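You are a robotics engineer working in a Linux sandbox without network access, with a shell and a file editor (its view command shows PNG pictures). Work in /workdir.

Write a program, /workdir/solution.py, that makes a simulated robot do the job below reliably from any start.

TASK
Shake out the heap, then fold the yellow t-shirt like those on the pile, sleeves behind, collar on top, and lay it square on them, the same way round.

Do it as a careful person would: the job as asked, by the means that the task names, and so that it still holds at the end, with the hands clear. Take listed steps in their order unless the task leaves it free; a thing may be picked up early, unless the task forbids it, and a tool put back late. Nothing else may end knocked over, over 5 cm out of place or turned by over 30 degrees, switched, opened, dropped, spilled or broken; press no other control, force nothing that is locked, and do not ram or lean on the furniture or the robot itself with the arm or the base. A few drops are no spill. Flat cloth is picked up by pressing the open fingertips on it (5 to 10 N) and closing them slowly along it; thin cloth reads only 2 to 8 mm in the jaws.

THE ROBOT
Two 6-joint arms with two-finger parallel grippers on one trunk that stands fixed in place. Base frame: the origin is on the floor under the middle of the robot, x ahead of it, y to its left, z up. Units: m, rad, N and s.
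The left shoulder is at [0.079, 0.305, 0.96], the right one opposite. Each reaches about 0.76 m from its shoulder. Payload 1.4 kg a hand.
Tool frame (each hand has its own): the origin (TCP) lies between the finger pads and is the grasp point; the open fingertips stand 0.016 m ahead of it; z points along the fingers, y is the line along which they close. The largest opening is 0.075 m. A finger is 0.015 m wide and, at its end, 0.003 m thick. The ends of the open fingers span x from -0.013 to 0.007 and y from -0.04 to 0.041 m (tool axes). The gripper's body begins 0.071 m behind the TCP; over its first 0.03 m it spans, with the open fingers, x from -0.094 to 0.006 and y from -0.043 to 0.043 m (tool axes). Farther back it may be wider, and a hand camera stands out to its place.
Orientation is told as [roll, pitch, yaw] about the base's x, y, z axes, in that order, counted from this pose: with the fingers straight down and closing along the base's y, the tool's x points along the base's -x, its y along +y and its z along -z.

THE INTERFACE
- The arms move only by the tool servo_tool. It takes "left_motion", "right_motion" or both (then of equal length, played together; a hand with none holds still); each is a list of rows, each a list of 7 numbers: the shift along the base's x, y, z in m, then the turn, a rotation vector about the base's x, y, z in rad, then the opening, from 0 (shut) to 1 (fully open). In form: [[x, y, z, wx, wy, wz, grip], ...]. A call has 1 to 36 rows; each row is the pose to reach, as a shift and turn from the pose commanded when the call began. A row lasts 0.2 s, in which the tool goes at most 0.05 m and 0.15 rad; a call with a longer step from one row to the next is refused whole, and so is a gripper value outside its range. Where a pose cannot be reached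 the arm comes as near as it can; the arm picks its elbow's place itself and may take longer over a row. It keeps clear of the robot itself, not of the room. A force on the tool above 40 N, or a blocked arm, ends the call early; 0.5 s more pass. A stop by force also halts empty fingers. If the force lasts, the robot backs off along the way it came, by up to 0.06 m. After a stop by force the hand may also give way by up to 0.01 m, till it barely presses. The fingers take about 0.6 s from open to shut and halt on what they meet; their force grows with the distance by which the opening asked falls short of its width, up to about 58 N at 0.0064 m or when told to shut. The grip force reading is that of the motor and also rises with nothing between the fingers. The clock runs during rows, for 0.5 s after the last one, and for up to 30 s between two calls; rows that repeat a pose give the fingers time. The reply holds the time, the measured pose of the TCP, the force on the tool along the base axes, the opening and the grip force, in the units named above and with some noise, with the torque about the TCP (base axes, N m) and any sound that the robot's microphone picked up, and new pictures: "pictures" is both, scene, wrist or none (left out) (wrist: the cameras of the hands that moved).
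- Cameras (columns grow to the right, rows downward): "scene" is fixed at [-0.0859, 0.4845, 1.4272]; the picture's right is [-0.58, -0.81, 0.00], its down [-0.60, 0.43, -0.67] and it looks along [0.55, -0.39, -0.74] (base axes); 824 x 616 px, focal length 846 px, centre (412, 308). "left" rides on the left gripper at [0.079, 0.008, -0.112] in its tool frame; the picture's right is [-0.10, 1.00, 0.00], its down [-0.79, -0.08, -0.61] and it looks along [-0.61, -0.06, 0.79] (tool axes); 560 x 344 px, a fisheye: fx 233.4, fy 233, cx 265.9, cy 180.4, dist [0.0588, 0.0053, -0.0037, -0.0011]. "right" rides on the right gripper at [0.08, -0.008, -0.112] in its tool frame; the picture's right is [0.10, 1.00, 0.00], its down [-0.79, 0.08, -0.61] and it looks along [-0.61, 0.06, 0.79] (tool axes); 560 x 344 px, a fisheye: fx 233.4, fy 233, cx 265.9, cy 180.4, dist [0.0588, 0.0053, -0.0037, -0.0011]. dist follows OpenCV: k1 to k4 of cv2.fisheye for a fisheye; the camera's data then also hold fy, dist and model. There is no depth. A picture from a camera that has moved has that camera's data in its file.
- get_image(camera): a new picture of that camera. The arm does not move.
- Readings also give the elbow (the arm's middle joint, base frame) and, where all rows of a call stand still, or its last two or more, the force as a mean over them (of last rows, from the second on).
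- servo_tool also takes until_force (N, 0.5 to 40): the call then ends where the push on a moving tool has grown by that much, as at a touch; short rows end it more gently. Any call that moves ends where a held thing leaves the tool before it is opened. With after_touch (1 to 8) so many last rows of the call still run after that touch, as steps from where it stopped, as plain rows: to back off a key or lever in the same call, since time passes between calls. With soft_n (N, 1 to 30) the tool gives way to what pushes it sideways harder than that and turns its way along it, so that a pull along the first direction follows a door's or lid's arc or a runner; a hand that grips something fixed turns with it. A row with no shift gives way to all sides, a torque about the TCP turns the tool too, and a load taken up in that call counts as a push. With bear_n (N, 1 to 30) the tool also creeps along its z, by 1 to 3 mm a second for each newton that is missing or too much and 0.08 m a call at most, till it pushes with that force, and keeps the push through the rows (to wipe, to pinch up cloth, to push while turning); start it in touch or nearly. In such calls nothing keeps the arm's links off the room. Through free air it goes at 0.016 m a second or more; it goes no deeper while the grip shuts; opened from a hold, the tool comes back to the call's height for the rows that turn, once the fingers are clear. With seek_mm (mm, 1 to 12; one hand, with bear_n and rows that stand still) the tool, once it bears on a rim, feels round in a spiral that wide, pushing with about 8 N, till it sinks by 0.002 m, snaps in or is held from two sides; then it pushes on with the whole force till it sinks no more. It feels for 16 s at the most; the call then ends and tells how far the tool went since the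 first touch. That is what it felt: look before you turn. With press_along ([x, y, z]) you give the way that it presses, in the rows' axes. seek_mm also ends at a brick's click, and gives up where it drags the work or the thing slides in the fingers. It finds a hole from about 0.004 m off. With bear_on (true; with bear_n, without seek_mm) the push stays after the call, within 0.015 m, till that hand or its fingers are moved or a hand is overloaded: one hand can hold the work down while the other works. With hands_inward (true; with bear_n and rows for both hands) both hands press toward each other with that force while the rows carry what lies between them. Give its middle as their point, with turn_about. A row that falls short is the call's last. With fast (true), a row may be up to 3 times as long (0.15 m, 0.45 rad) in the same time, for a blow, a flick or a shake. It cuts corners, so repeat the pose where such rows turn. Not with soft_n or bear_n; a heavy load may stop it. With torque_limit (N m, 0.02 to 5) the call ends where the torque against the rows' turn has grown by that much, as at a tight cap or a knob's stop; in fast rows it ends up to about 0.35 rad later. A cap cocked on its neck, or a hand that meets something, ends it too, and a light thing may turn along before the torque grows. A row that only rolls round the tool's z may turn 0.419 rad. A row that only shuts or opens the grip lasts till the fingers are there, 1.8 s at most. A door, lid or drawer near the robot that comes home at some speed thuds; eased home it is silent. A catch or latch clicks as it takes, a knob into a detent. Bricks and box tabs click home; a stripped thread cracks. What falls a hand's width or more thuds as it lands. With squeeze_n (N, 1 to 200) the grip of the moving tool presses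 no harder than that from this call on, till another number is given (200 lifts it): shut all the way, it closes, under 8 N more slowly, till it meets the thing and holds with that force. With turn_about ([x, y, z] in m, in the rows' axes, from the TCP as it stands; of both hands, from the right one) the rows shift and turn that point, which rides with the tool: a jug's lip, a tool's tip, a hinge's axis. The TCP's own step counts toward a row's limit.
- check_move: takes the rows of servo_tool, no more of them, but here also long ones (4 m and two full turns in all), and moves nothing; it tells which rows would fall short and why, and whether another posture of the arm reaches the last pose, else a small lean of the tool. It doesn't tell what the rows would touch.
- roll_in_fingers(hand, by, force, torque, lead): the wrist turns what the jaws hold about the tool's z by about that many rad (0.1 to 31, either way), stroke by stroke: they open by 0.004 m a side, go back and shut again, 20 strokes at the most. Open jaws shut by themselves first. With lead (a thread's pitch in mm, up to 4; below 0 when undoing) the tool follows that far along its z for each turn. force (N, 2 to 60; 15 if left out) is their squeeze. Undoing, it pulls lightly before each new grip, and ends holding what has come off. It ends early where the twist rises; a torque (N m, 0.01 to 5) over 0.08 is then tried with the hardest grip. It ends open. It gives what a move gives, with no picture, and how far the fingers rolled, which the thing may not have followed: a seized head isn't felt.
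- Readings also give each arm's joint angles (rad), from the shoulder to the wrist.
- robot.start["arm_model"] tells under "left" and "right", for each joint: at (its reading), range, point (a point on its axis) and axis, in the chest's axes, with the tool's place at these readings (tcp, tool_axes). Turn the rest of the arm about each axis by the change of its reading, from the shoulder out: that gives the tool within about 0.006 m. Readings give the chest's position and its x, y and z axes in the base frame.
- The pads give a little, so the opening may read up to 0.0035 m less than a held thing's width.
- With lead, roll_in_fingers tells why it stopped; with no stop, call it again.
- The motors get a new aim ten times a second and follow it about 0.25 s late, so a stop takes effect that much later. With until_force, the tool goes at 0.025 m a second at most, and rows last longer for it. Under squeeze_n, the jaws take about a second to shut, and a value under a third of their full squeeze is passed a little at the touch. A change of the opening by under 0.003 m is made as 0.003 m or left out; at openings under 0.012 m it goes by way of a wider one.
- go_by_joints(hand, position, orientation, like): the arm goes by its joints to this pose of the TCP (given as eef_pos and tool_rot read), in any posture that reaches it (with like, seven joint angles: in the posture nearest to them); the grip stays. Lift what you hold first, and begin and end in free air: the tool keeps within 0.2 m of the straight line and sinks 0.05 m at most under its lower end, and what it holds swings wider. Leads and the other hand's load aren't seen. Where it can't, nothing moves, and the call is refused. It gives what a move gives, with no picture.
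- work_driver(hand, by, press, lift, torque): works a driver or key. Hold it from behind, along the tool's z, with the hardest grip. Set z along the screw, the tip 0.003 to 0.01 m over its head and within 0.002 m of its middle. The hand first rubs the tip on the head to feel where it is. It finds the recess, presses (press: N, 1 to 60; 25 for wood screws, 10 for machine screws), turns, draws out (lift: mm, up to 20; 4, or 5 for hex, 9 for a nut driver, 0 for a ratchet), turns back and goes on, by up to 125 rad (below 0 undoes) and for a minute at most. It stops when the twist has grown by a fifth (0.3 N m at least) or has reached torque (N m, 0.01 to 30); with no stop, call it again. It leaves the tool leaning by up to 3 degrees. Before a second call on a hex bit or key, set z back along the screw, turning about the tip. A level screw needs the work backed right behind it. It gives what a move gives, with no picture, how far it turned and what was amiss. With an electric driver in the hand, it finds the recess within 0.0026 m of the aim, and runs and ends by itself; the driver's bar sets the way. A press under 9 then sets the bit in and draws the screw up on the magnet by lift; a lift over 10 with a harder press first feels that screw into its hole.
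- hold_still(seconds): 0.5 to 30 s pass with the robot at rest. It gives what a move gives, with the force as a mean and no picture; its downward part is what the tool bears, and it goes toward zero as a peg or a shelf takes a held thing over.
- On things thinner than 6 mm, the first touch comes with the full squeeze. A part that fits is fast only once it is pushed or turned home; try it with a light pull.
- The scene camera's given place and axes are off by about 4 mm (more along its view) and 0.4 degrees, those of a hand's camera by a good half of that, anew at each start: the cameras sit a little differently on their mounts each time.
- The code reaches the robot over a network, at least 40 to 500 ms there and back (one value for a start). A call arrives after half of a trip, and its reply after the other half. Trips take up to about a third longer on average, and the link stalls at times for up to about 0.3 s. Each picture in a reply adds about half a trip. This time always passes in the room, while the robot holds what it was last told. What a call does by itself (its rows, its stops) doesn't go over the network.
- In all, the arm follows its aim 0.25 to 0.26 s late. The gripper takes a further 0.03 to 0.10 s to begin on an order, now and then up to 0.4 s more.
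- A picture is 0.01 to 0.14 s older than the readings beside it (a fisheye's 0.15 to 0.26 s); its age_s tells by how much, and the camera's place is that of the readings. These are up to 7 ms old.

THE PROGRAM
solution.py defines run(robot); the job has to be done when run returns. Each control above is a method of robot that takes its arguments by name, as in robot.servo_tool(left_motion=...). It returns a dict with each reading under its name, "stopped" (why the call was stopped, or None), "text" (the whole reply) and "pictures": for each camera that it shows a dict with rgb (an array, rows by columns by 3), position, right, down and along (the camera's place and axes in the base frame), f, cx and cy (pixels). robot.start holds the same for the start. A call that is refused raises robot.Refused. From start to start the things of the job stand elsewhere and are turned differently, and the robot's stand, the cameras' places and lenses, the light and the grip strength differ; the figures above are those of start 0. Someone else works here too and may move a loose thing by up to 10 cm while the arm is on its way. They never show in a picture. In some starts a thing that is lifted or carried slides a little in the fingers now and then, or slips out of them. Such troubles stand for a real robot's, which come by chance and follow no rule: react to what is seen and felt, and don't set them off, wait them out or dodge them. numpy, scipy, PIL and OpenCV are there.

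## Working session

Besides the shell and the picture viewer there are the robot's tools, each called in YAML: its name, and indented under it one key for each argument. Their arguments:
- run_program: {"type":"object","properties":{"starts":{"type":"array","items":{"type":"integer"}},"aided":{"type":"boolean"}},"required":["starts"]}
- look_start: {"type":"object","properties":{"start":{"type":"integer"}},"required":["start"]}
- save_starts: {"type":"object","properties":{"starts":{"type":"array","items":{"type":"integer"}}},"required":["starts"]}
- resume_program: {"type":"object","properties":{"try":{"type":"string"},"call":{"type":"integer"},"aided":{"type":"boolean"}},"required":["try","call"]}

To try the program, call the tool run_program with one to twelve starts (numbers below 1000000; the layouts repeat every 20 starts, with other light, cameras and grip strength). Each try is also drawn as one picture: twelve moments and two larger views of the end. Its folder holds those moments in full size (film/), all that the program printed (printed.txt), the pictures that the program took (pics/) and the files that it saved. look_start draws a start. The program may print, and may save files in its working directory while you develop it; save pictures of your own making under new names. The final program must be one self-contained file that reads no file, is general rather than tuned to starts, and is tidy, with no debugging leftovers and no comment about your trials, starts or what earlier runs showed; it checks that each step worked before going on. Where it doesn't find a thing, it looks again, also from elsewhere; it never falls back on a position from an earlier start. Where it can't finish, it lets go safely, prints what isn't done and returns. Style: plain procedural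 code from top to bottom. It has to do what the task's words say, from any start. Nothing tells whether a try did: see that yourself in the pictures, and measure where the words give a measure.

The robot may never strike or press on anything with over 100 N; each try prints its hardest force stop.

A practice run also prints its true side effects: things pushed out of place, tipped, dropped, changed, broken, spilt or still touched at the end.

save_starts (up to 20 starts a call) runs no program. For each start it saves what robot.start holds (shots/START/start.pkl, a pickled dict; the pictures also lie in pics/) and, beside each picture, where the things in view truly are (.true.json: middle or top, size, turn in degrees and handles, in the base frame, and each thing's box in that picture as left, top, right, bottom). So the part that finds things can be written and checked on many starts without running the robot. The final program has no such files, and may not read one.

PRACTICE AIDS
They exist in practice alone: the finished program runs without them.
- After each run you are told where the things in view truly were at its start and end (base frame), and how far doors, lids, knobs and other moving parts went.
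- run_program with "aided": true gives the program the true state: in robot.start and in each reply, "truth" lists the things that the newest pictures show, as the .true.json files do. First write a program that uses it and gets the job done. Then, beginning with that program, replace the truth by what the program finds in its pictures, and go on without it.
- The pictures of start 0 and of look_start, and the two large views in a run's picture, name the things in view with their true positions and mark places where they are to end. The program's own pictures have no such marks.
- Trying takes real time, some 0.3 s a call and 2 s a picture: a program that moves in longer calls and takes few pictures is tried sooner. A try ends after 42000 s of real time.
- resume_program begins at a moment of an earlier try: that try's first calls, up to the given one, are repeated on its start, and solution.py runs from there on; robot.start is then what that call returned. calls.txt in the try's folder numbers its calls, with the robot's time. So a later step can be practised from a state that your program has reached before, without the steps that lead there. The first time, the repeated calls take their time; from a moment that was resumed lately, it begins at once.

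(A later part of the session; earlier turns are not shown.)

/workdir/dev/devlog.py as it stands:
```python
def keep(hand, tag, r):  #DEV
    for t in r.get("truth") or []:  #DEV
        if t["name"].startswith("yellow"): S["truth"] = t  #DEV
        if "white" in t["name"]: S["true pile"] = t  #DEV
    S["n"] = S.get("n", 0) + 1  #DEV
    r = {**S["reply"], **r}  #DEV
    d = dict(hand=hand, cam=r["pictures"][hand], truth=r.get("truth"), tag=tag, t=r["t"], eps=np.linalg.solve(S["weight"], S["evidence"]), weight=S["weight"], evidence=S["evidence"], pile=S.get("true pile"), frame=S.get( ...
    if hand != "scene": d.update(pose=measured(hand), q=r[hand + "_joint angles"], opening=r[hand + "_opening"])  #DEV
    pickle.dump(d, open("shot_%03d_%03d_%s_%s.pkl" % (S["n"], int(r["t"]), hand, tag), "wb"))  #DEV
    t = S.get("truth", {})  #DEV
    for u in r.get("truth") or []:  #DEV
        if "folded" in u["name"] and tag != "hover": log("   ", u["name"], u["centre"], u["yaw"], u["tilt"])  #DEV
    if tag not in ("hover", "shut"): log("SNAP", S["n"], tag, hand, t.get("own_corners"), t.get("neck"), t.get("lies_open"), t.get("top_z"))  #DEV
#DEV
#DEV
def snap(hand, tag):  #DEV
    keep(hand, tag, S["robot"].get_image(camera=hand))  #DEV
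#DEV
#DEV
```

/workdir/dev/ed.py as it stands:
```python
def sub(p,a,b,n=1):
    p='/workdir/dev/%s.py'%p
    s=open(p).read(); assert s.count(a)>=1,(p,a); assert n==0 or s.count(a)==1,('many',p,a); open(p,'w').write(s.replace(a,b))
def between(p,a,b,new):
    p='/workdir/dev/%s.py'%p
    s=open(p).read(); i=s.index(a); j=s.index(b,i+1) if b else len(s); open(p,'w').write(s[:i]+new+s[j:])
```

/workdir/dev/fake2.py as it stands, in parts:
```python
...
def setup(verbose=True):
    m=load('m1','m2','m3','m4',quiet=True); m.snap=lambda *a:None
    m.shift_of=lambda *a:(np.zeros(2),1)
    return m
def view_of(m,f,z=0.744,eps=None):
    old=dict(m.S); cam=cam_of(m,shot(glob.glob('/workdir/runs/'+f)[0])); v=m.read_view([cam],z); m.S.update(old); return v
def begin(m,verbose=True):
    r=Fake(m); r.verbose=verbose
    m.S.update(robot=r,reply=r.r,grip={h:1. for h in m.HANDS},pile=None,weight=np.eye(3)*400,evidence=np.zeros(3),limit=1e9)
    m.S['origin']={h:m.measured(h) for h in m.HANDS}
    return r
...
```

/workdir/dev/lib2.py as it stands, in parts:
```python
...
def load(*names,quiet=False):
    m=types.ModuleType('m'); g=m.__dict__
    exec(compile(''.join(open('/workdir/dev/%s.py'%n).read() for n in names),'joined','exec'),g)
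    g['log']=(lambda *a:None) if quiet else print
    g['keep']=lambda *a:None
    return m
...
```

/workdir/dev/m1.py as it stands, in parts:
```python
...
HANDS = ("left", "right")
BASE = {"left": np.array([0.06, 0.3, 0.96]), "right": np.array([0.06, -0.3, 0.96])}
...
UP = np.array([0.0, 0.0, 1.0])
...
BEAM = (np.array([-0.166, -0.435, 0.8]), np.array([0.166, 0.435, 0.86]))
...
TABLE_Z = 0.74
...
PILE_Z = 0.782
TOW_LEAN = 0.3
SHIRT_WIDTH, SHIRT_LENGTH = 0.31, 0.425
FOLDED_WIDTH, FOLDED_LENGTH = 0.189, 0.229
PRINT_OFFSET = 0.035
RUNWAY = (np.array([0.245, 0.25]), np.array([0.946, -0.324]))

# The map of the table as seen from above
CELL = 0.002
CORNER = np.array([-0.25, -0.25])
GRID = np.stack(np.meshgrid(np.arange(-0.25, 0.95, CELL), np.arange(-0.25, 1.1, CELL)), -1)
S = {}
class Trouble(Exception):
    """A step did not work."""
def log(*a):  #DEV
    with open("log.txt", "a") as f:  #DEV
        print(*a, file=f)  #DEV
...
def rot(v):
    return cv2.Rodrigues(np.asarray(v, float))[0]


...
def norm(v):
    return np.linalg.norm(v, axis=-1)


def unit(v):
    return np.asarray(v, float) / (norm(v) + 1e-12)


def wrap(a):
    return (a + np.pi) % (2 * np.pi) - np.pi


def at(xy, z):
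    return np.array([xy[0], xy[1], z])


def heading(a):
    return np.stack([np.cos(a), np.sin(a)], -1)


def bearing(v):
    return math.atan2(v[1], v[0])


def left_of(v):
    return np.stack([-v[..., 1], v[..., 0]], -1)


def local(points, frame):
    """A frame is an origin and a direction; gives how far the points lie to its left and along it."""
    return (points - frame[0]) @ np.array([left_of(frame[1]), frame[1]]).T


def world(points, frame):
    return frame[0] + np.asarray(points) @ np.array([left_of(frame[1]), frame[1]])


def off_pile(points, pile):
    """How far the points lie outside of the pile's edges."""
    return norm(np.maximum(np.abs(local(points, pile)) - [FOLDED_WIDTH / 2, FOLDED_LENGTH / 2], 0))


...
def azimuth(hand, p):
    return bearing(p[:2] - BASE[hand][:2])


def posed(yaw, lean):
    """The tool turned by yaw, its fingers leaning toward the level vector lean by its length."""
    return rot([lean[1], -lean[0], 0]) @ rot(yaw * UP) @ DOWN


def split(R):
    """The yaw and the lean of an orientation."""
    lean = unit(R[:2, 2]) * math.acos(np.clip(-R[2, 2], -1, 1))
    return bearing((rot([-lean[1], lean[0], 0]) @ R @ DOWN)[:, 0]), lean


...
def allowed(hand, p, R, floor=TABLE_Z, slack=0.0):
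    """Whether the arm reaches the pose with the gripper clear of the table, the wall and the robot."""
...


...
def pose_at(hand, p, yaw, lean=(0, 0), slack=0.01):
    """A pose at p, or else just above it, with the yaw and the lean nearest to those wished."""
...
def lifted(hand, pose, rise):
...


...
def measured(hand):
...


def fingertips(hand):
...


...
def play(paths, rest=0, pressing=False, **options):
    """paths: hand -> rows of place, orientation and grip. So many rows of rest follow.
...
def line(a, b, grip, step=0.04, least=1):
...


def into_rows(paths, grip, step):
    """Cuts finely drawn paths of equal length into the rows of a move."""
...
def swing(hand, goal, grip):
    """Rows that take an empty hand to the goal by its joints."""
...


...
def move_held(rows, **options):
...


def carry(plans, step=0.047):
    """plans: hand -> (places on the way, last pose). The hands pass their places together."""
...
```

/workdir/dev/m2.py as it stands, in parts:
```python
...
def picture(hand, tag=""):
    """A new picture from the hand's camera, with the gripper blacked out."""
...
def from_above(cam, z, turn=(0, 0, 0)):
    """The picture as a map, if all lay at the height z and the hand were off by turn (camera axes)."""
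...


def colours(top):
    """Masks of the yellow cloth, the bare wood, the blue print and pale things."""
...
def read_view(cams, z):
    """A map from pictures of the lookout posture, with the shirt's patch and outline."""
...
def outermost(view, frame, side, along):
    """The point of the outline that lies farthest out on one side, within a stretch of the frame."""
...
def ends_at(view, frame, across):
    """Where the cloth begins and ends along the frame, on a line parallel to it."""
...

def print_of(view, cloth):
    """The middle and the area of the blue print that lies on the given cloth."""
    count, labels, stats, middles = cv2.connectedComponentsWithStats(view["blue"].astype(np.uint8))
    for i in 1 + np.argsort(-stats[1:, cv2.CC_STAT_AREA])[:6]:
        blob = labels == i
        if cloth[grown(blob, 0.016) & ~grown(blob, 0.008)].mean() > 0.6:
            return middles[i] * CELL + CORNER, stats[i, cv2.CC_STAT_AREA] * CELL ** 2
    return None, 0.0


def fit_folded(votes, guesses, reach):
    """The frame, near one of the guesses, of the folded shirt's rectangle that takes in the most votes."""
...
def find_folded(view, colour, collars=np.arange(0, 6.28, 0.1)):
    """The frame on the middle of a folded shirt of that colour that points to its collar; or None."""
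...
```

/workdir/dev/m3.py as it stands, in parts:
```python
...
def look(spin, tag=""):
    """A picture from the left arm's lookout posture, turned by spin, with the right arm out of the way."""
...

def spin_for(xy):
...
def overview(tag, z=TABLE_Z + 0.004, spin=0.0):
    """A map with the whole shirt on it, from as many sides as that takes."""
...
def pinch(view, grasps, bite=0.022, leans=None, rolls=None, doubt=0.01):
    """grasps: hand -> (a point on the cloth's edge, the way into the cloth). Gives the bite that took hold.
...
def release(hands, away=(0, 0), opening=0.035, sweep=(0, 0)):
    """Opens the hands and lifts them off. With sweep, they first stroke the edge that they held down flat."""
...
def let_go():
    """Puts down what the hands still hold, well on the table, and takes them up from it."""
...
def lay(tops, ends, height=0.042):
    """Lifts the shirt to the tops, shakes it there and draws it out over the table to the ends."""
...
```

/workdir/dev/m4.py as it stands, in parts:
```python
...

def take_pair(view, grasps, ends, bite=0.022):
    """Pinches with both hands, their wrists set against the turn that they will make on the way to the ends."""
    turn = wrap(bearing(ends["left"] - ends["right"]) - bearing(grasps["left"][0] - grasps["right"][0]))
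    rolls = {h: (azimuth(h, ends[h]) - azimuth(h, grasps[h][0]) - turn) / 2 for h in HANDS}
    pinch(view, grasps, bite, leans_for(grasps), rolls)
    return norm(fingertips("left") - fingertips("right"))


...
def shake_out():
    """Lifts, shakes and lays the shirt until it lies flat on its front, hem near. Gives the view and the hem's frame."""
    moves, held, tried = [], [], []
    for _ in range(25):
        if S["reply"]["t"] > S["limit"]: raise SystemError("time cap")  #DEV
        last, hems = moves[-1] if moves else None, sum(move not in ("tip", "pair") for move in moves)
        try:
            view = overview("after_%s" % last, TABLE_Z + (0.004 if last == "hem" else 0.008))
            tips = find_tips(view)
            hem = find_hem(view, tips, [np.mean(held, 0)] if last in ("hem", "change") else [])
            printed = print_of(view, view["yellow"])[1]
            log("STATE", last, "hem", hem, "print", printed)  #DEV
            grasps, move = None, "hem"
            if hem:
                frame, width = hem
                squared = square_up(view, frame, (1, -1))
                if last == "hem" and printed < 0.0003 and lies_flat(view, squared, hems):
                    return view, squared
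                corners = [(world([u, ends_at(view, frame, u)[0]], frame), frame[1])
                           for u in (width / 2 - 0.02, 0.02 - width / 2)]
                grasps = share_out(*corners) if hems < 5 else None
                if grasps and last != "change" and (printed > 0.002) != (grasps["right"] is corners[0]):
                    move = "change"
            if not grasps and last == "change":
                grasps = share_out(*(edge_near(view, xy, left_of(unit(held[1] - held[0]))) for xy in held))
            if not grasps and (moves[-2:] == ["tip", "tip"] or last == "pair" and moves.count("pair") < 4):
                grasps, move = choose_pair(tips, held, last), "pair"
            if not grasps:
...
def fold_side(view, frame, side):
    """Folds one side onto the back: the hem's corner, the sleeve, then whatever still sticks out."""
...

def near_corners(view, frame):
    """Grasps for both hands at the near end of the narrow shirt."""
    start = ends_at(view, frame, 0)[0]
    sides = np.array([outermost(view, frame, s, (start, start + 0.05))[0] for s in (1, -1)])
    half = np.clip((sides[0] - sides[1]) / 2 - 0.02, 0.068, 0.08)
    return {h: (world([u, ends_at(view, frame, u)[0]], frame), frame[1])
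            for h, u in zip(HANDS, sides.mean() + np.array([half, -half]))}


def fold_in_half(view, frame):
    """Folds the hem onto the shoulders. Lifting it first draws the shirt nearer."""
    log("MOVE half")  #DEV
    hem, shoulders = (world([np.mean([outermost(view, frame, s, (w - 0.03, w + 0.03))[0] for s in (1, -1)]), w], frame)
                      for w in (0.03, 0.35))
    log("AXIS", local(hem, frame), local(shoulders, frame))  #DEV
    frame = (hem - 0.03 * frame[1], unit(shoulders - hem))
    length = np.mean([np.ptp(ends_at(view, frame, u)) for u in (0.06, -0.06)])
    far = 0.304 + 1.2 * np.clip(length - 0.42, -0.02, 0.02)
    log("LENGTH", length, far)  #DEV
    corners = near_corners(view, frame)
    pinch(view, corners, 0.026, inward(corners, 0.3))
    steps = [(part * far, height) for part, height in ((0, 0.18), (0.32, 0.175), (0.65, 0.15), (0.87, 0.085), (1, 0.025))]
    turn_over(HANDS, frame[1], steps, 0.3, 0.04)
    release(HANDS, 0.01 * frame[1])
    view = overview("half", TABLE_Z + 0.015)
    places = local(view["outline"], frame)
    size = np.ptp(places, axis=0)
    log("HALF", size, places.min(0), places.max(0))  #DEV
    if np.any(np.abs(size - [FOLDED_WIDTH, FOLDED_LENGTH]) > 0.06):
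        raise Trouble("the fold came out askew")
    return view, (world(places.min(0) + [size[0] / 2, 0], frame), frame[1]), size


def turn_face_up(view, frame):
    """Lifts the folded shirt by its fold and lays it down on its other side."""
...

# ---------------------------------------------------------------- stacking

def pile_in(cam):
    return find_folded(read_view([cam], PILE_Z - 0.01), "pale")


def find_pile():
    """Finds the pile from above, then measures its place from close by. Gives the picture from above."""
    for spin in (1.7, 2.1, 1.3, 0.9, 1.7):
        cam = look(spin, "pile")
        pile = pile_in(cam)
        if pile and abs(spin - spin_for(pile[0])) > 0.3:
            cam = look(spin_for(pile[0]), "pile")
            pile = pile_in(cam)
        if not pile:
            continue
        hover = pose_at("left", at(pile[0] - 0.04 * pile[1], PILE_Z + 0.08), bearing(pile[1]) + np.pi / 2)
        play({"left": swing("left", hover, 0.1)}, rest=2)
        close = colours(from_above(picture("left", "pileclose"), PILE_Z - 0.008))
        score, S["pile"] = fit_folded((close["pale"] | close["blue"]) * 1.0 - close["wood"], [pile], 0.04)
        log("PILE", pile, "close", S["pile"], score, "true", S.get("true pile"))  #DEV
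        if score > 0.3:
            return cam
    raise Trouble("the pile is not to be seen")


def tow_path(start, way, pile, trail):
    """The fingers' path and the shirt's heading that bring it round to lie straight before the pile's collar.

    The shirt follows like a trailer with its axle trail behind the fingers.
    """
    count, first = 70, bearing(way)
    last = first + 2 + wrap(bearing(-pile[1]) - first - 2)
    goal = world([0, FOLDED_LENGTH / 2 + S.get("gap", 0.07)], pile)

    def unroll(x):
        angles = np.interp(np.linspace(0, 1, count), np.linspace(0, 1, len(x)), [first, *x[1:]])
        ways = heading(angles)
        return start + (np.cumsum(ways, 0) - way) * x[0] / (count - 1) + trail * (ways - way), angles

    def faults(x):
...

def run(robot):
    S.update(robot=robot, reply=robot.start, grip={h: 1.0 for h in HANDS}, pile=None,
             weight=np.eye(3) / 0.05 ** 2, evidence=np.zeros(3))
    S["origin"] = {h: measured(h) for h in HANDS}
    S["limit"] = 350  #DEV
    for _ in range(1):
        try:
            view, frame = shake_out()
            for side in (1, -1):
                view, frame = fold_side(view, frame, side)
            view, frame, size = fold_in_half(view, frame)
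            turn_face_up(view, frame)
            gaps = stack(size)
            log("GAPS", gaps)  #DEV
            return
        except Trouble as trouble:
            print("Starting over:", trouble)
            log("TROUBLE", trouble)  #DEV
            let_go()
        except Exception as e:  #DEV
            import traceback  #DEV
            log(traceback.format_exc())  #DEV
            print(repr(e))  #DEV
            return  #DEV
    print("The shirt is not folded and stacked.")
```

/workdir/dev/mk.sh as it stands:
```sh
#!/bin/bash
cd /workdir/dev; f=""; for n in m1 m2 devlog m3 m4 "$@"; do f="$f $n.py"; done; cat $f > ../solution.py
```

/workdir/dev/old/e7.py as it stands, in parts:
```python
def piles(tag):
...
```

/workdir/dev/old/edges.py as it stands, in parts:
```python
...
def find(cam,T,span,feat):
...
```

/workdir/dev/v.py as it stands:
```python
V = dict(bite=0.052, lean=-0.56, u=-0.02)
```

View /workdir/view/a.png

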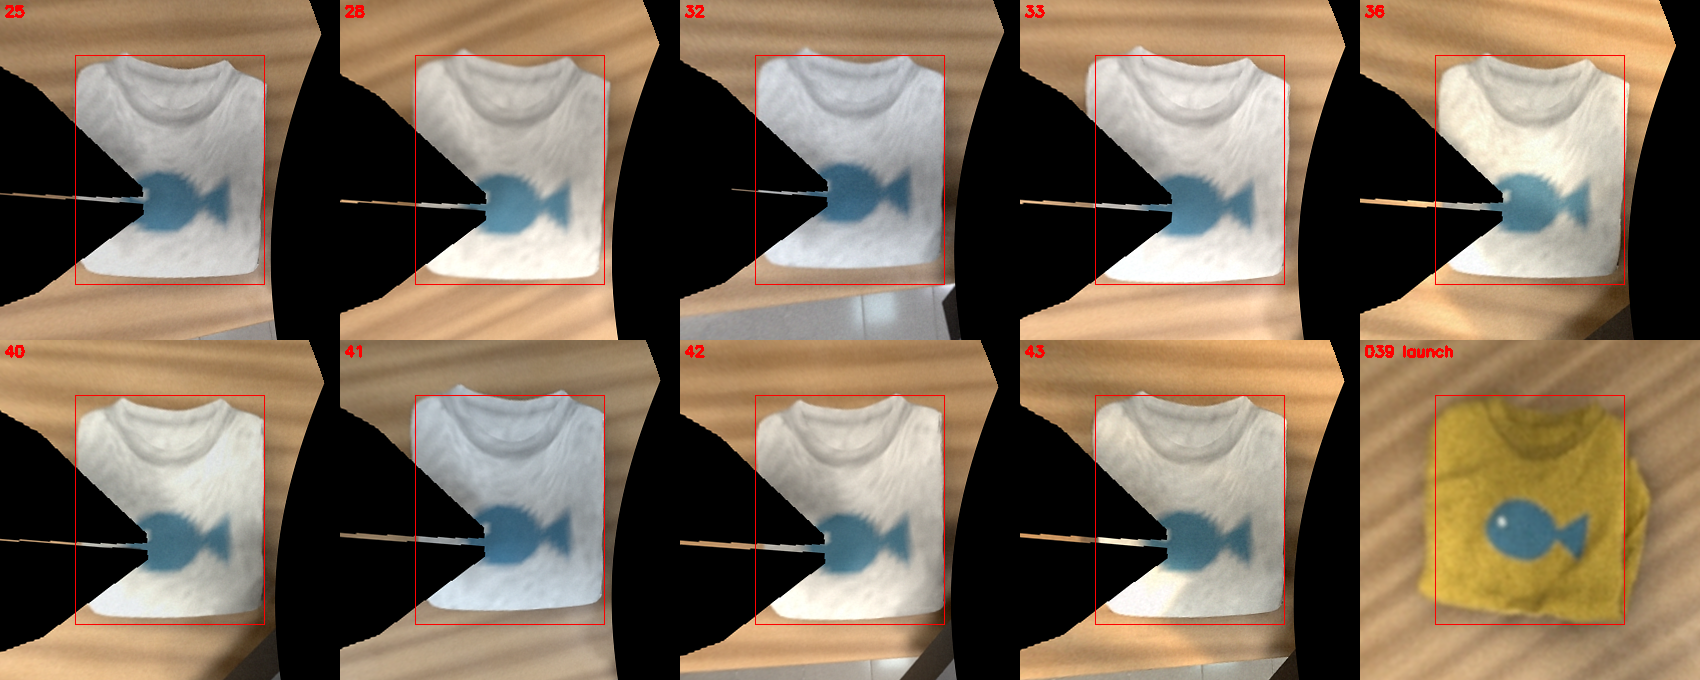

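```bash
cd /workdir/dev; mkdir -p old/v039; cp m?.py devlog.py old/v039/; cat ed.py; python3 - <<'E'
from ed import *
sub('m1','''TOW_LEAN = 0.3
''','')
sub('m1','''RUNWAY = (np.array([0.245, 0.25]), np.array([0.946, -0.324]))
''','''RUNWAY = (np.array([0.245, 0.25]), np.array([0.946, -0.324]))
LAUNCH = (np.array([0.35, 0.46]), np.array([1.0, 0.0]))
BLADE_LEAN, BLADE_OFFSET = 0.49, 0.025
''')
s=open('m4.py').read()
i=s.index('# ---------------------------------------------------------------- stacking')
s=s[:i]+'''# ---------------------------------------------------------------- stacking

def tow_path(start, way):
    """The fingers' path and the shirt's heading that bring it round to the launch place.

    The shirt follows like a trailer with its axle 0.135 behind the fingers.
    """
    count, first = 60, bearing(way)
    last = first + 2 + wrap(bearing(-LAUNCH[1]) - first - 2)

    def unroll(x):
        angles = np.interp(np.linspace(0, 1, count), np.linspace(0, 1, len(x)), [first, *x[1:]])
        ways = heading(angles)
        return start + (np.cumsum(ways, 0) - way) * x[0] / (count - 1) + 0.135 * (ways - way), angles

    def faults(x):
        path, angles = unroll(x)
        return np.concatenate([200 * (path[-1] - LAUNCH[0]), [x[0], 10 * (angles[-1] - last)],
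                               0.15 * np.diff(angles) / math.sqrt(x[0] / count),
                               40 * np.maximum(norm(path - BASE["left"][:2]) - 0.6, 0)])

    guess = [1.3 * norm(LAUNCH[0] - start) + 0.1, *np.linspace(first, last, 12)[1:]]
    return unroll(least_squares(faults, guess, bounds=([0.02] + [-np.inf] * 11, np.inf)).x)


def take_fold(view, folded, offset, bite, lean):
    """Pinches the fold so far to the right of its middle, the fingers leaning to the right."""
    across = np.mean(near_sides(view, folded)) - offset
    edge, way = world([across, ends_at(view, folded, across)[0]], folded), folded[1]
    roll = wrap(bearing(way) + np.pi / 2 - azimuth("left", edge))
    return pinch(view, {"left": (edge, way)}, bite, {"left": -lean * left_of(way)}, {"left": roll}, doubt=0.02)


def turn_round(view, folded):
    """Draws the folded shirt flat over the table to the launch place, where its collar points away from the robot."""
    log("MOVE tow")  #DEV
    take_fold(view, folded, 0, 0.03, -0.2)
    carry({"left": ([], lifted("left", measured("left"), 0.022))}, 0.012)
    path, angles = tow_path(fingertips("left")[:2], -folded[1])
    poses, extra = [S["origin"]["left"]], np.zeros(2)
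    yaws = split(poses[0][1])[0] + angles - angles[0]
    for xy, yaw, lean in list(zip(path, yaws, -0.3 * left_of(heading(angles))))[1:]:
        p, R = pose_at("left", at(xy, TABLE_Z + 0.038), yaw, lean + 0.7 * extra)
        poses.append((p - 0.016 * (UP + R[:, 2]), R))
        extra = split(R)[1] - lean
    move_held(into_rows({"left": poses}, 0, 0.035), rest=1)
    release(["left"], opening=0.025, sweep=-0.025 * LAUNCH[1])


def blade_poses(keys):
    """Poses that hold the fold level along the fingers' slanted edges, as nearly as the arm allows.

    A key is the fingertips' place, the bearing of the collar and how far the fingers lean toward it.
    """
    def pose(key, change):
        way = heading(key[3])
        R = rot(at(-(key[4] + change[1]) * left_of(way), 0)) @ posed(key[3] + np.pi / 2, (change[0] - BLADE_LEAN) * left_of(way))
        return key[:3] - 0.016 * R[:, 2], R

    options = sorted(itertools.product(np.arange(0, 0.7, 0.03), np.arange(-0.6, 0.21, 0.1)), key=lambda c: 2 * c[0] + abs(c[1]))
    changes = [next((c for c in options if allowed("left", *pose(key, c), slack=0.01) and (key[2] < 0.92 or key[1] < 0.5 or c[0] >= S.get("less", 0))), None) for key in keys]
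    if None in changes:
        raise Trouble("the pile is out of reach")
    return [pose(*pair) for pair in zip(keys, gaussian_filter1d(np.array(changes), 1.5, axis=0, mode="nearest"))]


def pile_in(cam):
    return find_folded(read_view([cam], PILE_Z - 0.01), "pale")


def find_pile():
    """Finds the pile from above, then measures its place from close by. Gives the picture from above."""
    for spin in (1.7, 2.1, 1.3, 0.9, 1.7):
        cam = look(spin, "pile")
        pile = pile_in(cam)
        if pile and abs(spin - spin_for(pile[0])) > 0.3:
            cam = look(spin_for(pile[0]), "pile")
            pile = pile_in(cam)
        if not pile:
            continue
        hover = blade_poses([np.array([*world([0.05, 0], pile), PILE_Z + 0.06, bearing(pile[1]), 0.2])])[0]
        play({"left": swing("left", hover, 0.1)}, rest=2)
        close = colours(from_above(picture("left", "pileclose"), PILE_Z - 0.008))
        score, S["pile"] = fit_folded((close["pale"] | close["blue"]) * 1.0 - close["wood"], [pile], 0.04)
        log("PILE", pile, "close", S["pile"], score, "true", S.get("true pile"))  #DEV
        if score > 0.3:
            return cam
    raise Trouble("the pile is not to be seen")


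def lay_on_pile(view, folded):
    """Lifts the shirt by its fold, sets its collar on the pile's collar and lowers it about that end."""
    log("MOVE lay")  #DEV
    gap = world([-FOLDED_WIDTH / 2, -FOLDED_LENGTH / 2], S["pile"])[1] - BEAM[1][1]
    goal = (S["pile"][0] + [0, np.clip(0.01 - gap, 0, 0.008)], S["pile"][1])
    length = np.ptp(local(view["outline"], folded)[:, 1])
    hang = length + 0.005 - take_fold(view, folded, BLADE_OFFSET, 0.052, BLADE_LEAN)
    snap("left", "pinched")  #DEV
    up = [[*fingertips("left") + at(gone * folded[1], rise), bearing(folded[1]), lean]
          for gone, rise, lean in ((0, 0, 0.09), (0.02, 0.1, 0.1), (0.04, 0.16, 0.25), (0.07, 0.24, 0.4))]
    down = [[*world([-BLADE_OFFSET, length / 2 - part * hang * math.cos(angle)], goal),
             PILE_Z + part * hang * math.sin(angle), bearing(goal[1]), 0.6]
            for part, angle in ((1.15, 1.62), (1, 1.57), (0.93, 1.15), (0.93, 0.75), (0.97, 0.4), (1, 0.15))]
    for keys in (np.array(up + down[:1]), np.array(down)):
        steps = np.vstack([np.linspace(a, b, math.ceil(norm(b[:3] - a[:3]) / 0.012) + 1)[1:] for a, b in zip(keys, keys[1:])])
        move_held(into_rows({"left": [S["origin"]["left"]] + blade_poses(steps)}, 0, 0.03), rest=1)
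        snap("left", "towing")  #DEV
    release(["left"], opening=0.025, sweep=-0.02 * goal[1])
    snap("left", "released")  #DEV
    pat(goal, length)


def pat(frame, length):
    """Presses the fold flat where the fingers have curled it up."""
    rows, pose = [], S["origin"]["left"]
    for across in (0, -0.055, 0.055):
        low = pose_at("left", at(world([across, 0.025 - length / 2], frame), PILE_Z + 0.026), bearing(frame[1]) + np.pi / 2)
        high = lifted("left", low, 0.06)
        rows += line(pose, high, 0.33) + line(high, low, 0.33, 0.015) + line(low, high, 0.33, 0.03)
        pose = high
    play({"left": rows})


def misfit(view, pile):
    """The worst of the ways in which the shirt fails to match the pile, as a part of what is tolerable."""
    folded = find_folded(view, "yellow", bearing(pile[1]) + np.arange(-0.5, 0.51, 0.1))
    if not folded:
        return np.inf
    halves = np.repeat([FOLDED_WIDTH, FOLDED_LENGTH], 2) / 2
    usual, most = reaches(view, folded)
    sizes = ((usual + most) / 2 - 0.003 - halves).reshape(2, 2).sum(1)
    edges = np.mean(reaches(view, pile), 0) - 0.003 - halves
    turn = wrap(bearing(folded[1]) - bearing(pile[1]))
    centring = local(print_of(view, view["yellow"])[0], folded)[0]
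    log("FINAL sizes", sizes, "edges", edges, "out", most - usual, "turn %.2f print %.3f" % (turn, centring), S.get("truth"), S.get("true pile"))  #DEV
    return np.abs([*sizes / 0.021, *edges / 0.021, *(most - usual) / 0.017, turn / 0.15, centring / 0.02]).max()


def stack(leeway):
    """Turns the folded shirt round, lays it on the pile and checks how it lies there."""
    collar, spin, above = np.pi - 0.3, 0.0, None
    for _ in range(4):
        view = overview("flipped", TABLE_Z + 0.015, spin)
        folded = find_folded(view, "yellow", collar + np.arange(-1, 1.01, 0.1))
        if not folded:
            raise Trouble("the folded shirt does not show its front")
        log("CHECK", *reaches(view, folded))  #DEV
        if above and folded[1] @ LAUNCH[1] > 0.85 and norm(local(folded[0], LAUNCH) - [0, 0.09]) < 0.08:
            break
        try:
            turn_round(view, folded)
        except Trouble as trouble:
            print("While turning the shirt round:", trouble)
            log("TROUBLE", trouble)  #DEV
            let_go()
        collar, spin = split(measured("left")[1])[0] - np.pi / 2, 0.6
        above = find_pile()
    else:
        raise Trouble("the folded shirt would not turn round")
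    lay_on_pile(view, folded)
    pile = pile_in(above)
    worst = misfit(overview("flipped", PILE_Z + 0.015, spin_for(pile[0])), pile)
    log("MISFIT %.2f" % worst)  #DEV
    if worst > leeway:
        raise Trouble("the shirt does not lie neatly on the pile")


def run(robot):
    S.update(robot=robot, reply=robot.start, grip={h: 1.0 for h in HANDS}, pile=None,
             weight=np.eye(3) / 0.05 ** 2, evidence=np.zeros(3))
    S["origin"] = {h: measured(h) for h in HANDS}
    S["limit"] = 480  #DEV
    for leeway in (1.0, 1.1, 1.2):
        try:
            view, frame = shake_out()
            for side in (1, -1):
                view, frame = fold_side(view, frame, side)
            turn_face_up(*fold_in_half(view, frame))
            stack(leeway)
            return
        except Trouble as trouble:
            print("Starting over:", trouble)
            log("TROUBLE", trouble)  #DEV
            let_go()
        except Exception as e:  #DEV
            import traceback  #DEV
            log(traceback.format_exc())  #DEV
            print(repr(e))  #DEV
            return  #DEV
    print("The shirt is not folded and stacked.")
'''
open('m4.py','w').write(s)
between('m4','def near_corners(view, frame):','def fold_in_half','''def near_sides(view, frame):
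    """How far the narrow shirt reaches to the left and to the right at its near end."""
    start = ends_at(view, frame, 0)[0]
    return np.array([outermost(view, frame, s, (start, start + 0.05))[0] for s in (1, -1)])


def near_corners(view, frame):
    """Grasps for both hands at the near end of the narrow shirt."""
    sides = near_sides(view, frame)
    half = np.clip((sides[0] - sides[1]) / 2 - 0.02, 0.068, 0.08)
    return {h: (world([u, ends_at(view, frame, u)[0]], frame), frame[1])
            for h, u in zip(HANDS, sides.mean() + np.array([half, -half]))}


''')
sub('m4','frame), frame[1]), size\n','frame), frame[1])\n')
sub('m4','''def take_pair(''','''def take_off_pile(view):
    """Lifts the shirt straight off the pile by its thickest part and lays it on the table."""
    depth = cv2.distanceTransform(view["patch"].astype(np.uint8), cv2.DIST_L2, 5)
    spot = GRID[np.unravel_index(depth.argmax(), depth.shape)]
    way = heading(azimuth("left", spot) - np.pi / 2)
    pinch(view, {"left": (spot - 0.015 * way, way)}, doubt=1)
    snap("left", "pinched")  #DEV
    carry({"left": ([], lifted("left", measured("left"), 0.38))})
    snap("left", "towing")  #DEV
    way = lay({"left": np.array([0.42, 0.6, 1.34])}, {"left": np.array([0.42, 0.15])})
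    held = [fingertips("left")[:2]]
    release(["left"], 0.015 * way)
    return held


def take_pair(''')
sub('m4','''            view = overview("after_%s" % last, TABLE_Z + (0.004 if last == "hem" else 0.008))
''','''            view = overview("after_%s" % last, TABLE_Z + (0.004 if last == "hem" else 0.008))
            if S["pile"] and off_pile(view["outline"], S["pile"]).min() < 0.01:
                held, moves = take_off_pile(overview("onpile", PILE_Z, spin_for(S["pile"][0]))), []
                continue
''')
sub('m2','''def print_of(''','''def reaches(view, frame):
    """How far a folded shirt reaches to the frame's left, right, front and back: along most of each edge, and at the most."""
    places, found = local(view["outline"], frame), []
    for (axis, half), side in itertools.product(((0, 0.09), (1, 0.07)), (1, -1)):
        out, along = side * places[:, axis], places[:, 1 - axis]
        profile = [out[np.abs(along - t) < 0.005].max(initial=0) for t in np.linspace(-half, half, 15)]
        found.append((np.median(profile), out.max()))
    return np.transpose(found)


def print_of(''')
open('x_stack.py','w').write('''

def run(robot):
    S.update(robot=robot, reply=robot.start, grip={h: 0.1 for h in HANDS}, weight=np.eye(3) / 0.01 ** 2, pile=None, limit=1e9)
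    S["evidence"] = S["weight"] @ [0.018, -0.009, 0.019]
    S["origin"] = {h: measured(h) for h in HANDS}
    S.update(V)
    stack(9)
    if V.get("fetch"):
        take_off_pile(overview("onpile", PILE_Z, spin_for(S["pile"][0])))
        look(1.2, "after")
    print([l[l.find("open"):][:11] for l in open("log.txt") if " open " in l and "left" in l])
''')
open('v.py','w').write('V = dict(less=0.14, fetch=True)\n')
E
cat > /tmp/t25.py <<'E'
import sys,time; sys.path.insert(0,'/workdir/dev')
from fake2 import *
m=setup(); r=begin(m,False)
v3=view_of(m,'039_start40/shot_001*flipped.pkl',0.755); f3=m.find_folded(v3,'yellow')
v4=view_of(m,'039_start40/shot_003*flipped.pkl',0.755); f4=m.find_folded(v4,'yellow')
v5=view_of(m,'039_start40/shot_016*flipped.pkl',0.782)
r.verbose=True; m.look(0); m.turn_round(v3,f3); r.verbose=False
P=pickle.load(open('/tmp/piles.pkl','rb'))
bp=m.blade_poses
def spy(keys):
    t0=time.time(); out=bp(keys); dev=[]
    for k,(p,R) in zip(keys,out):
        way=m.heading(k[3]); dev.append((-np.arcsin(R[:2,2]@m.left_of(way)),np.arctan2(R[:2,2]@way,-R[2,2]),m.allowed('left',p,R)))
    dev=np.array(dev,float); print('[side %.2f back %.2f end %.2f bad %d cpu %.1f]'%(dev[:,0].min(),dev[:,1].max(),dev[-1,1],(dev[:,2]==0).sum(),time.time()-t0),end=' ')
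    return out
m.blade_poses=spy
for k,t in P.items():
  for off in ((0,0),(-0.045,-0.012),(0.02,0.012)):
    pile=(np.array(t['centre'][:2])+off,m.heading(np.radians(t['yaw']+90))); m.S['pile']=pile; m.look(1.7); print('==',k,int(t['yaw']+90),off,end=' ')
    hover = m.blade_poses([np.array([*m.world([0.05, 0], pile), m.PILE_Z + 0.06, m.bearing(pile[1]), 0.2])])[0]
    m.play({"left": m.swing("left", hover, 0.1)}, rest=2); m.look(0.6); t0=r.r['t']
    try: m.lay_on_pile(v4,f4)
    except m.Trouble as e: print('TROUBLE',e,end=' ')
    print('t %.0f'%(r.r['t']-t0)); m.look(m.spin_for(pile[0]))
r.verbose=True; m.S['pile']=(np.array([0.067,0.587]),m.unit([0.684,0.729])); m.take_off_pile(v5)
E
python3 /tmp/t25.py 2>&1 | cut -c1-260
```

```text
def sub(p,a,b,n=1):
    p='/workdir/dev/%s.py'%p
    s=open(p).read(); assert s.count(a)>=1,(p,a); assert n==0 or s.count(a)==1,('many',p,a); open(p,'w').write(s.replace(a,b))
def between(p,a,b,new):
    p='/workdir/dev/%s.py'%p
    s=open(p).read(); i=s.index(a); j=s.index(b,i+1) if b else len(s); open(p,'w').write(s[:i]+new+s[j:])
  t=3.9 n=16 l [0.407 0.204 1.251] y1.7 l[ 0.8 -0.2] r [ 0.38 -0.23  0.98] y0.3 l[0. 0.] near 0.219 
  t=9.8 n=26 l [0.546 0.228 0.817] y-1.4 l[-0.1 -0.2] near 0.297 
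  t=11.5 n=5 l [0.546 0.228 0.753] y-1.4 l[-0.1 -0.2] near 0.344 
  t=13.2 n=5 l [0.522 0.225 0.753] y-1.4 l[-0.1 -0.2] near 0.353 
  t=14.3 n=2 l [0.522 0.225 0.775] y-1.4 l[-0.1 -0.2] near 0.346 
  t=20.6 n=28 l [0.35  0.455 0.777] y1.6 l[0.  0.3] near 0.353 
  t=23.1 n=9 l [0.325 0.444 0.898] y1.6 l[0.  0.3] near 0.476 
== 0 47 (0, 0) [side 0.49 back 0.20 end 0.20 bad 0 cpu 0.0] [side 0.49 back 0.60 end 0.60 bad 0 cpu 0.0] [side 0.49 back 0.60 end 0.60 bad 0 cpu 0.0] t 25
== 0 47 (-0.045, -0.012) [side 0.49 back 0.20 end 0.20 bad 0 cpu 0.0] [side 0.49 back 0.60 end 0.60 bad 0 cpu 0.0] [side 0.49 back 0.60 end 0.60 bad 0 cpu 0.0] t 25
== 0 47 (0.02, 0.012) [side 0.49 back 0.20 end 0.20 bad 0 cpu 0.0] [side 0.49 back 0.60 end 0.60 bad 0 cpu 0.0] [side 0.49 back 0.60 end 0.60 bad 0 cpu 0.0] t 25
== 1 30 (0, 0) [side 0.40 back 0.20 end 0.20 bad 0 cpu 0.0] [side 0.37 back 0.60 end 0.60 bad 0 cpu 0.0] [side 0.42 back 0.66 end 0.60 bad 0 cpu 0.0] t 24
== 1 30 (-0.045, -0.012) [side 0.37 back 0.20 end 0.20 bad 0 cpu 0.0] [side 0.31 back 0.60 end 0.60 bad 0 cpu 0.0] [side 0.34 back 0.60 end 0.60 bad 0 cpu 0.0] t 25
== 1 30 (0.02, 0.012) [side 0.37 back 0.20 end 0.20 bad 0 cpu 0.0] [side 0.39 back 0.63 end 0.62 bad 0 cpu 0.0] [side 0.42 back 0.63 end 0.60 bad 0 cpu 0.0] t 24
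== 2 43 (0, 0) [side 0.49 back 0.20 end 0.20 bad 0 cpu 0.0] [side 0.47 back 0.60 end 0.60 bad 0 cpu 0.0] [side 0.49 back 0.60 end 0.60 bad 0 cpu 0.0] t 25
== 2 43 (-0.045, -0.012) [side 0.49 back 0.20 end 0.20 bad 0 cpu 0.0] [side 0.40 back 0.60 end 0.60 bad 0 cpu 0.0] [side 0.42 back 0.60 end 0.60 bad 0 cpu 0.0] t 28
== 2 43 (0.02, 0.012) [side 0.49 back 0.20 end 0.20 bad 0 cpu 0.0] [side 0.49 back 0.60 end 0.60 bad 0 cpu 0.0] [side 0.49 back 0.60 end 0.60 bad 0 cpu 0.0] t 25
== 3 42 (0, 0) [side 0.46 back 0.20 end 0.20 bad 0 cpu 0.0] [side 0.43 back 0.60 end 0.60 bad 0 cpu 0.0] [side 0.48 back 0.66 end 0.60 bad 0 cpu 0.0] t 25
== 3 42 (-0.045, -0.012) [side 0.40 back 0.20 end 0.20 bad 0 cpu 0.0] [side 0.34 back 0.60 end 0.60 bad 0 cpu 0.0] [side 0.37 back 0.60 end 0.60 bad 0 cpu 0.0] t 25
== 3 42 (0.02, 0.012) [side 0.46 back 0.20 end 0.20 bad 0 cpu 0.0] [side 0.48 back 0.66 end 0.66 bad 0 cpu 0.0] [side 0.47 back 0.60 end 0.60 bad 0 cpu 0.0] t 25
== 4 68 (0, 0) [side 0.49 back 0.20 end 0.20 bad 0 cpu 0.0] [side 0.49 back 0.60 end 0.60 bad 0 cpu 0.0] [side 0.49 back 0.60 end 0.60 bad 0 cpu 0.0] t 25
== 4 68 (-0.045, -0.012) [side 0.49 back 0.20 end 0.20 bad 0 cpu 0.0] [side 0.49 back 0.60 end 0.60 bad 0 cpu 0.0] [side 0.49 back 0.60 end 0.60 bad 0 cpu 0.0] t 25
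== 4 68 (0.02, 0.012) [side 0.49 back 0.20 end 0.20 bad 0 cpu 0.0] [side 0.49 back 0.60 end 0.60 bad 0 cpu 0.0] [side 0.49 back 0.60 end 0.60 bad 0 cpu 0.0] t 25
== 5 33 (0, 0) [side 0.34 back 0.20 end 0.20 bad 0 cpu 0.0] [side 0.31 back 0.60 end 0.60 bad 0 cpu 0.0] [side 0.33 back 0.60 end 0.60 bad 0 cpu 0.0] t 25
== 5 33 (-0.045, -0.012) [side 0.31 back 0.20 end 0.20 bad 0 cpu 0.0] [side 0.24 back 0.60 end 0.60 bad 0 cpu 0.0] [side 0.27 back 0.60 end 0.60 bad 0 cpu 0.0] t 25
== 5 33 (0.02, 0.012) [side 0.34 back 0.20 end 0.20 bad 0 cpu 0.0] [side 0.32 back 0.60 end 0.60 bad 0 cpu 0.0] [side 0.36 back 0.63 end 0.60 bad 0 cpu 0.0] t 25
== 6 64 (0, 0) [side 0.49 back 0.20 end 0.20 bad 0 cpu 0.0] [side 0.49 back 0.60 end 0.60 bad 0 cpu 0.0] [side 0.49 back 0.60 end 0.60 bad 0 cpu 0.0] t 26
== 6 64 (-0.045, -0.012) [side 0.49 back 0.20 end 0.20 bad 0 cpu 0.0] [side 0.49 back 0.60 end 0.60 bad 0 cpu 0.0] [side 0.49 back 0.60 end 0.60 bad 0 cpu 0.0] t 26
== 6 64 (0.02, 0.012) [side 0.49 back 0.20 end 0.20 bad 0 cpu 0.0] [side 0.49 back 0.60 end 0.60 bad 0 cpu 0.0] [side 0.49 back 0.60 end 0.60 bad 0 cpu 0.0] t 26
== 7 32 (0, 0) [side 0.37 back 0.20 end 0.20 bad 0 cpu 0.0] [side 0.43 back 0.67 end 0.67 bad 0 cpu 0.0] [side 0.42 back 0.63 end 0.60 bad 0 cpu 0.0] t 25
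== 7 32 (-0.045, -0.012) [side 0.34 back 0.20 end 0.20 bad 0 cpu 0.0] [side 0.35 back 0.62 end 0.60 bad 0 cpu 0.0] [side 0.39 back 0.66 end 0.60 bad 0 cpu 0.0] t 25
== 7 32 (0.02, 0.012) [side 0.37 back 0.20 end 0.20 bad 0 cpu 0.0] [side 0.44 back 0.70 end 0.70 bad 0 cpu 0.0] [side 0.46 back 0.67 end 0.60 bad 0 cpu 0.0] t 25
== 8 18 (0, 0) [side 0.34 back 0.20 end 0.20 bad 0 cpu 0.0] [side 0.29 back 0.60 end 0.60 bad 0 cpu 0.0] [side 0.32 back 0.60 end 0.60 bad 0 cpu 0.0] t 24
== 8 18 (-0.045, -0.012) [side 0.31 back 0.20 end 0.20 bad 0 cpu 0.0] [side 0.26 back 0.60 end 0.60 bad 0 cpu 0.0] [side 0.27 back 0.60 end 0.60 bad 0 cpu 0.0] t 24
== 8 18 (0.02, 0.012) [side 0.31 back 0.20 end 0.20 bad 0 cpu 0.0] [side 0.30 back 0.62 end 0.61 bad 0 cpu 0.0] [side 0.32 back 0.60 end 0.60 bad 0 cpu 0.0] t 25
== 10 50 (0, 0) [side 0.49 back 0.20 end 0.20 bad 0 cpu 0.0] [side 0.49 back 0.60 end 0.60 bad 0 cpu 0.0] [side 0.49 back 0.60 end 0.60 bad 0 cpu 0.0] t 25
== 10 50 (-0.045, -0.012) [side 0.49 back 0.20 end 0.20 bad 0 cpu 0.0] [side 0.49 back 0.60 end 0.60 bad 0 cpu 0.0] [side 0.49 back 0.60 end 0.60 bad 0 cpu 0.0] t 27
== 10 50 (0.02, 0.012) [side 0.49 back 0.20 end 0.20 bad 0 cpu 0.0] [side 0.49 back 0.60 end 0.60 bad 0 cpu 0.0] [side 0.49 back 0.60 end 0.60 bad 0 cpu 0.0] t 25
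== 11 46 (0, 0) [side 0.49 back 0.20 end 0.20 bad 0 cpu 0.0] [side 0.49 back 0.60 end 0.60 bad 0 cpu 0.0] [side 0.49 back 0.60 end 0.60 bad 0 cpu 0.0] t 25
== 11 46 (-0.045, -0.012) [side 0.49 back 0.20 end 0.20 bad 0 cpu 0.0] [side 0.49 back 0.60 end 0.60 bad 0 cpu 0.0] [side 0.49 back 0.60 end 0.60 bad 0 cpu 0.0] t 25
== 11 46 (0.02, 0.012) [side 0.49 back 0.20 end 0.20 bad 0 cpu 0.0] [side 0.49 back 0.60 end 0.60 bad 0 cpu 0.0] [side 0.49 back 0.60 end 0.60 bad 0 cpu 0.0] t 25
== 12 39 (0, 0) [side 0.43 back 0.20 end 0.20 bad 0 cpu 0.0] [side 0.35 back 0.60 end 0.60 bad 0 cpu 0.0] [side 0.39 back 0.60 end 0.60 bad 0 cpu 0.0] t 25
== 12 39 (-0.045, -0.012) [side 0.37 back 0.20 end 0.20 bad 0 cpu 0.0] [side 0.28 back 0.60 end 0.60 bad 0 cpu 0.0] [side 0.30 back 0.60 end 0.60 bad 0 cpu 0.0] t 25
== 12 39 (0.02, 0.012) [side 0.43 back 0.20 end 0.20 bad 0 cpu 0.0] [side 0.42 back 0.66 end 0.66 bad 0 cpu 0.0] [side 0.42 back 0.60 end 0.60 bad 0 cpu 0.0] t 25
== 13 37 (0, 0) [side 0.37 back 0.20 end 0.20 bad 0 cpu 0.0] [side 0.43 back 0.68 end 0.68 bad 0 cpu 0.0] [side 0.42 back 0.63 end 0.60 bad 0 cpu 0.0] t 25
== 13 37 (-0.045, -0.012) [side 0.34 back 0.20 end 0.20 bad 0 cpu 0.0] [side 0.37 back 0.68 end 0.68 bad 0 cpu 0.0] [side 0.35 back 0.60 end 0.60 bad 0 cpu 0.0] t 25
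== 13 37 (0.02, 0.012) [side 0.37 back 0.20 end 0.20 bad 0 cpu 0.0] [side 0.46 back 0.76 end 0.76 bad 0 cpu 0.0] [side 0.46 back 0.67 end 0.60 bad 0 cpu 0.0] t 25
== 14 68 (0, 0) [side 0.49 back 0.20 end 0.20 bad 0 cpu 0.0] [side 0.49 back 0.60 end 0.60 bad 0 cpu 0.0] [side 0.49 back 0.60 end 0.60 bad 0 cpu 0.0] t 26
== 14 68 (-0.045, -0.012) [side 0.49 back 0.20 end 0.20 bad 0 cpu 0.0] [side 0.49 back 0.60 end 0.60 bad 0 cpu 0.0] [side 0.49 back 0.60 end 0.60 bad 0 cpu 0.0] t 26
== 14 68 (0.02, 0.012) [side 0.49 back 0.20 end 0.20 bad 0 cpu 0.0] [side 0.49 back 0.60 end 0.60 bad 0 cpu 0.0] [side 0.49 back 0.60 end 0.60 bad 0 cpu 0.0] t 26
== 15 63 (0, 0) [side 0.49 back 0.20 end 0.20 bad 0 cpu 0.0] [side 0.49 back 0.60 end 0.60 bad 0 cpu 0.0] [side 0.49 back 0.60 end 0.60 bad 0 cpu 0.0] t 26
== 15 63 (-0.045, -0.012) [side 0.49 back 0.20 end 0.20 bad 0 cpu 0.0] [side 0.49 back 0.60 end 0.60 bad 0 cpu 0.0] [side 0.49 back 0.60 end 0.60 bad 0 cpu 0.0] t 26
== 15 63 (0.02, 0.012) [side 0.49 back 0.20 end 0.20 bad 0 cpu 0.0] [side 0.49 back 0.60 end 0.60 bad 0 cpu 0.0] [side 0.49 back 0.60 end 0.60 bad 0 cpu 0.0] t 26
== 16 50 (0, 0) [side 0.49 back 0.20 end 0.20 bad 0 cpu 0.0] [side 0.49 back 0.60 end 0.60 bad 0 cpu 0.0] [side 0.49 back 0.60 end 0.60 bad 0 cpu 0.0] t 25
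== 16 50 (-0.045, -0.012) [side 0.49 back 0.20 end 0.20 bad 0 cpu 0.0] [side 0.49 back 0.60 end 0.60 bad 0 cpu 0.0] [side 0.49 back 0.60 end 0.60 bad 0 cpu 0.0] t 25
== 16 50 (0.02, 0.012) [side 0.49 back 0.20 end 0.20 bad 0 cpu 0.0] [side 0.49 back 0.60 end 0.60 bad 0 cpu 0.0] [side 0.49 back 0.60 end 0.60 bad 0 cpu 0.0] t 25
== 17 67 (0, 0) [side 0.49 back 0.20 end 0.20 bad 0 cpu 0.0] [side 0.49 back 0.60 end 0.60 bad 0 cpu 0.0] [side 0.49 back 0.60 end 0.54 bad 0 cpu 0.0] t 25
== 17 67 (-0.045, -0.012) [side 0.49 back 0.20 end 0.20 bad 0 cpu 0.0] [side 0.49 back 0.60 end 0.60 bad 0 cpu 0.0] [side 0.49 back 0.60 end 0.29 bad 0 cpu 0.0] t 27
== 17 67 (0.02, 0.012) [side 0.49 back 0.20 end 0.20 bad 0 cpu 0.0] [side 0.49 back 0.60 end 0.60 bad 0 cpu 0.0] [side 0.49 back 0.60 end 0.60 bad 0 cpu 0.0] t 25
== 18 58 (0, 0) [side 0.49 back 0.20 end 0.20 bad 0 cpu 0.0] [side 0.49 back 0.60 end 0.60 bad 0 cpu 0.0] [side 0.49 back 0.60 end 0.60 bad 0 cpu 0.0] t 25
== 18 58 (-0.045, -0.012) [side 0.49 back 0.20 end 0.20 bad 0 cpu 0.0] [side 0.49 back 0.60 end 0.60 bad 0 cpu 0.0] [side 0.49 back 0.60 end 0.60 bad 0 cpu 0.0] t 25
== 18 58 (0.02, 0.012) [side 0.49 back 0.20 end 0.20 bad 0 cpu 0.0] [side 0.49 back 0.60 end 0.60 bad 0 cpu 0.0] [side 0.49 back 0.60 end 0.60 bad 0 cpu 0.0] t 25
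== 19 15 (0, 0) [side 0.46 back 0.20 end 0.20 bad 0 cpu 0.0] [side 0.33 back 0.60 end 0.60 bad 0 cpu 0.0] [side 0.35 back 0.60 end 0.60 bad 0 cpu 0.0] t 24
== 19 15 (-0.045, -0.012) [side 0.46 back 0.20 end 0.20 bad 0 cpu 0.0] [side 0.24 back 0.60 end 0.60 bad 0 cpu 0.0] [side 0.27 back 0.60 end 0.60 bad 0 cpu 0.0] t 24
== 19 15 (0.02, 0.012) [side 0.46 back 0.20 end 0.20 bad 0 cpu 0.0] [side 0.35 back 0.60 end 0.60 bad 0 cpu 0.0] [side 0.37 back 0.60 end 0.60 bad 0 cpu 0.0] t 24
  t=2169.3 n=17 l [0.04  0.593 0.858] y1.6 l[0.1 0. ] near 0.526 
  t=2171.0 n=5 l [0.04  0.593 0.793] y1.6 l[0.1 0. ] near 0.527 
  t=2172.7 n=5 l [0.06  0.593 0.793] y1.6 l[0.1 0. ] near 0.527 
  t=2175.2 n=9 l [0.06  0.593 1.173] y1.6 l[0.1 0.6] near 0.501 
  t=2178.5 n=13 l [0.42 0.6  1.34] y0.0 l[1. 1.] near 0.504 
  t=2181.0 n=9 l [0.42 0.6  1.34] y0.0 l[1. 1.] near 0.513 
  t=2185.1 n=17 l [0.42  0.15  0.782] y0.0 l[0.  0.5] near 0.217 
  t=2187.4 n=8 l [0.42  0.114 0.901] y0.0 l[0.2 0.5] near 0.148 
```

```bash
cd /workdir/dev; ./mk.sh x_stack v; python3 -c "import ast;ast.parse(open('/workdir/solution.py').read())"
```

```text
(no output)
```

resume_program:
  try: "028_start40"
  call: 129
  aided: true

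```text
start 40: the program ran to its end; ended at 391 s after 47 calls; force stops 0; side effects: none; picture: runs/040_start40/film.png
truly, at the start (base frame, m): yellow t-shirt middle [0.317, 0.342, 0.767], its own corners (two of the hem, then the upper outer ends) [[0.336, 0.289, 0.742], [0.386, 0.355, 0.742], [0.398, 0.397, 0.741], [0.277, 0.26, 0.741]], the middle of its top edge [0.285, 0.442, 0.749], 20% lying open; folded white t-shirt middle [0.078, 0.584, 0.771], turned -43.0 degrees; folded blue t-shirt middle [0.082, 0.595, 0.75], turned -46.0 degrees
truly, at the end (base frame, m): yellow t-shirt middle [0.424, 0.337, 0.759], its own corners (two of the hem, then the upper outer ends) [[0.445, 0.471, 0.744], [0.383, 0.487, 0.746], [0.37, 0.368, 0.741], [0.525, 0.358, 0.755]], the middle of its top edge [0.472, 0.287, 0.742], 41% lying open
['open 0.0069', 'open 0.0476', 'open 0.0476', 'open 0.003 ', 'open 0.003 ', 'open 0.0028', 'open 0.0248', 'open 0.0076', 'open 0.0076', 'open 0.0076', 'open 0.0697', 'open 0.0697', 'open 0.0041', 'open 0.0039', 'open 0.0039', 'open 0.0248', 'open 0.0248', 'open 0.0078', 'open 0.0078', 'open 0.0398', 'open 0.0396', 'open 0.0396', 'open 0.0398', 'open 0.0025', 'open 0.0025', 'open 0.0025', 'open 0.0025', 'open 0.0025', 'open 0.0354', 'open 0.0069']
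```

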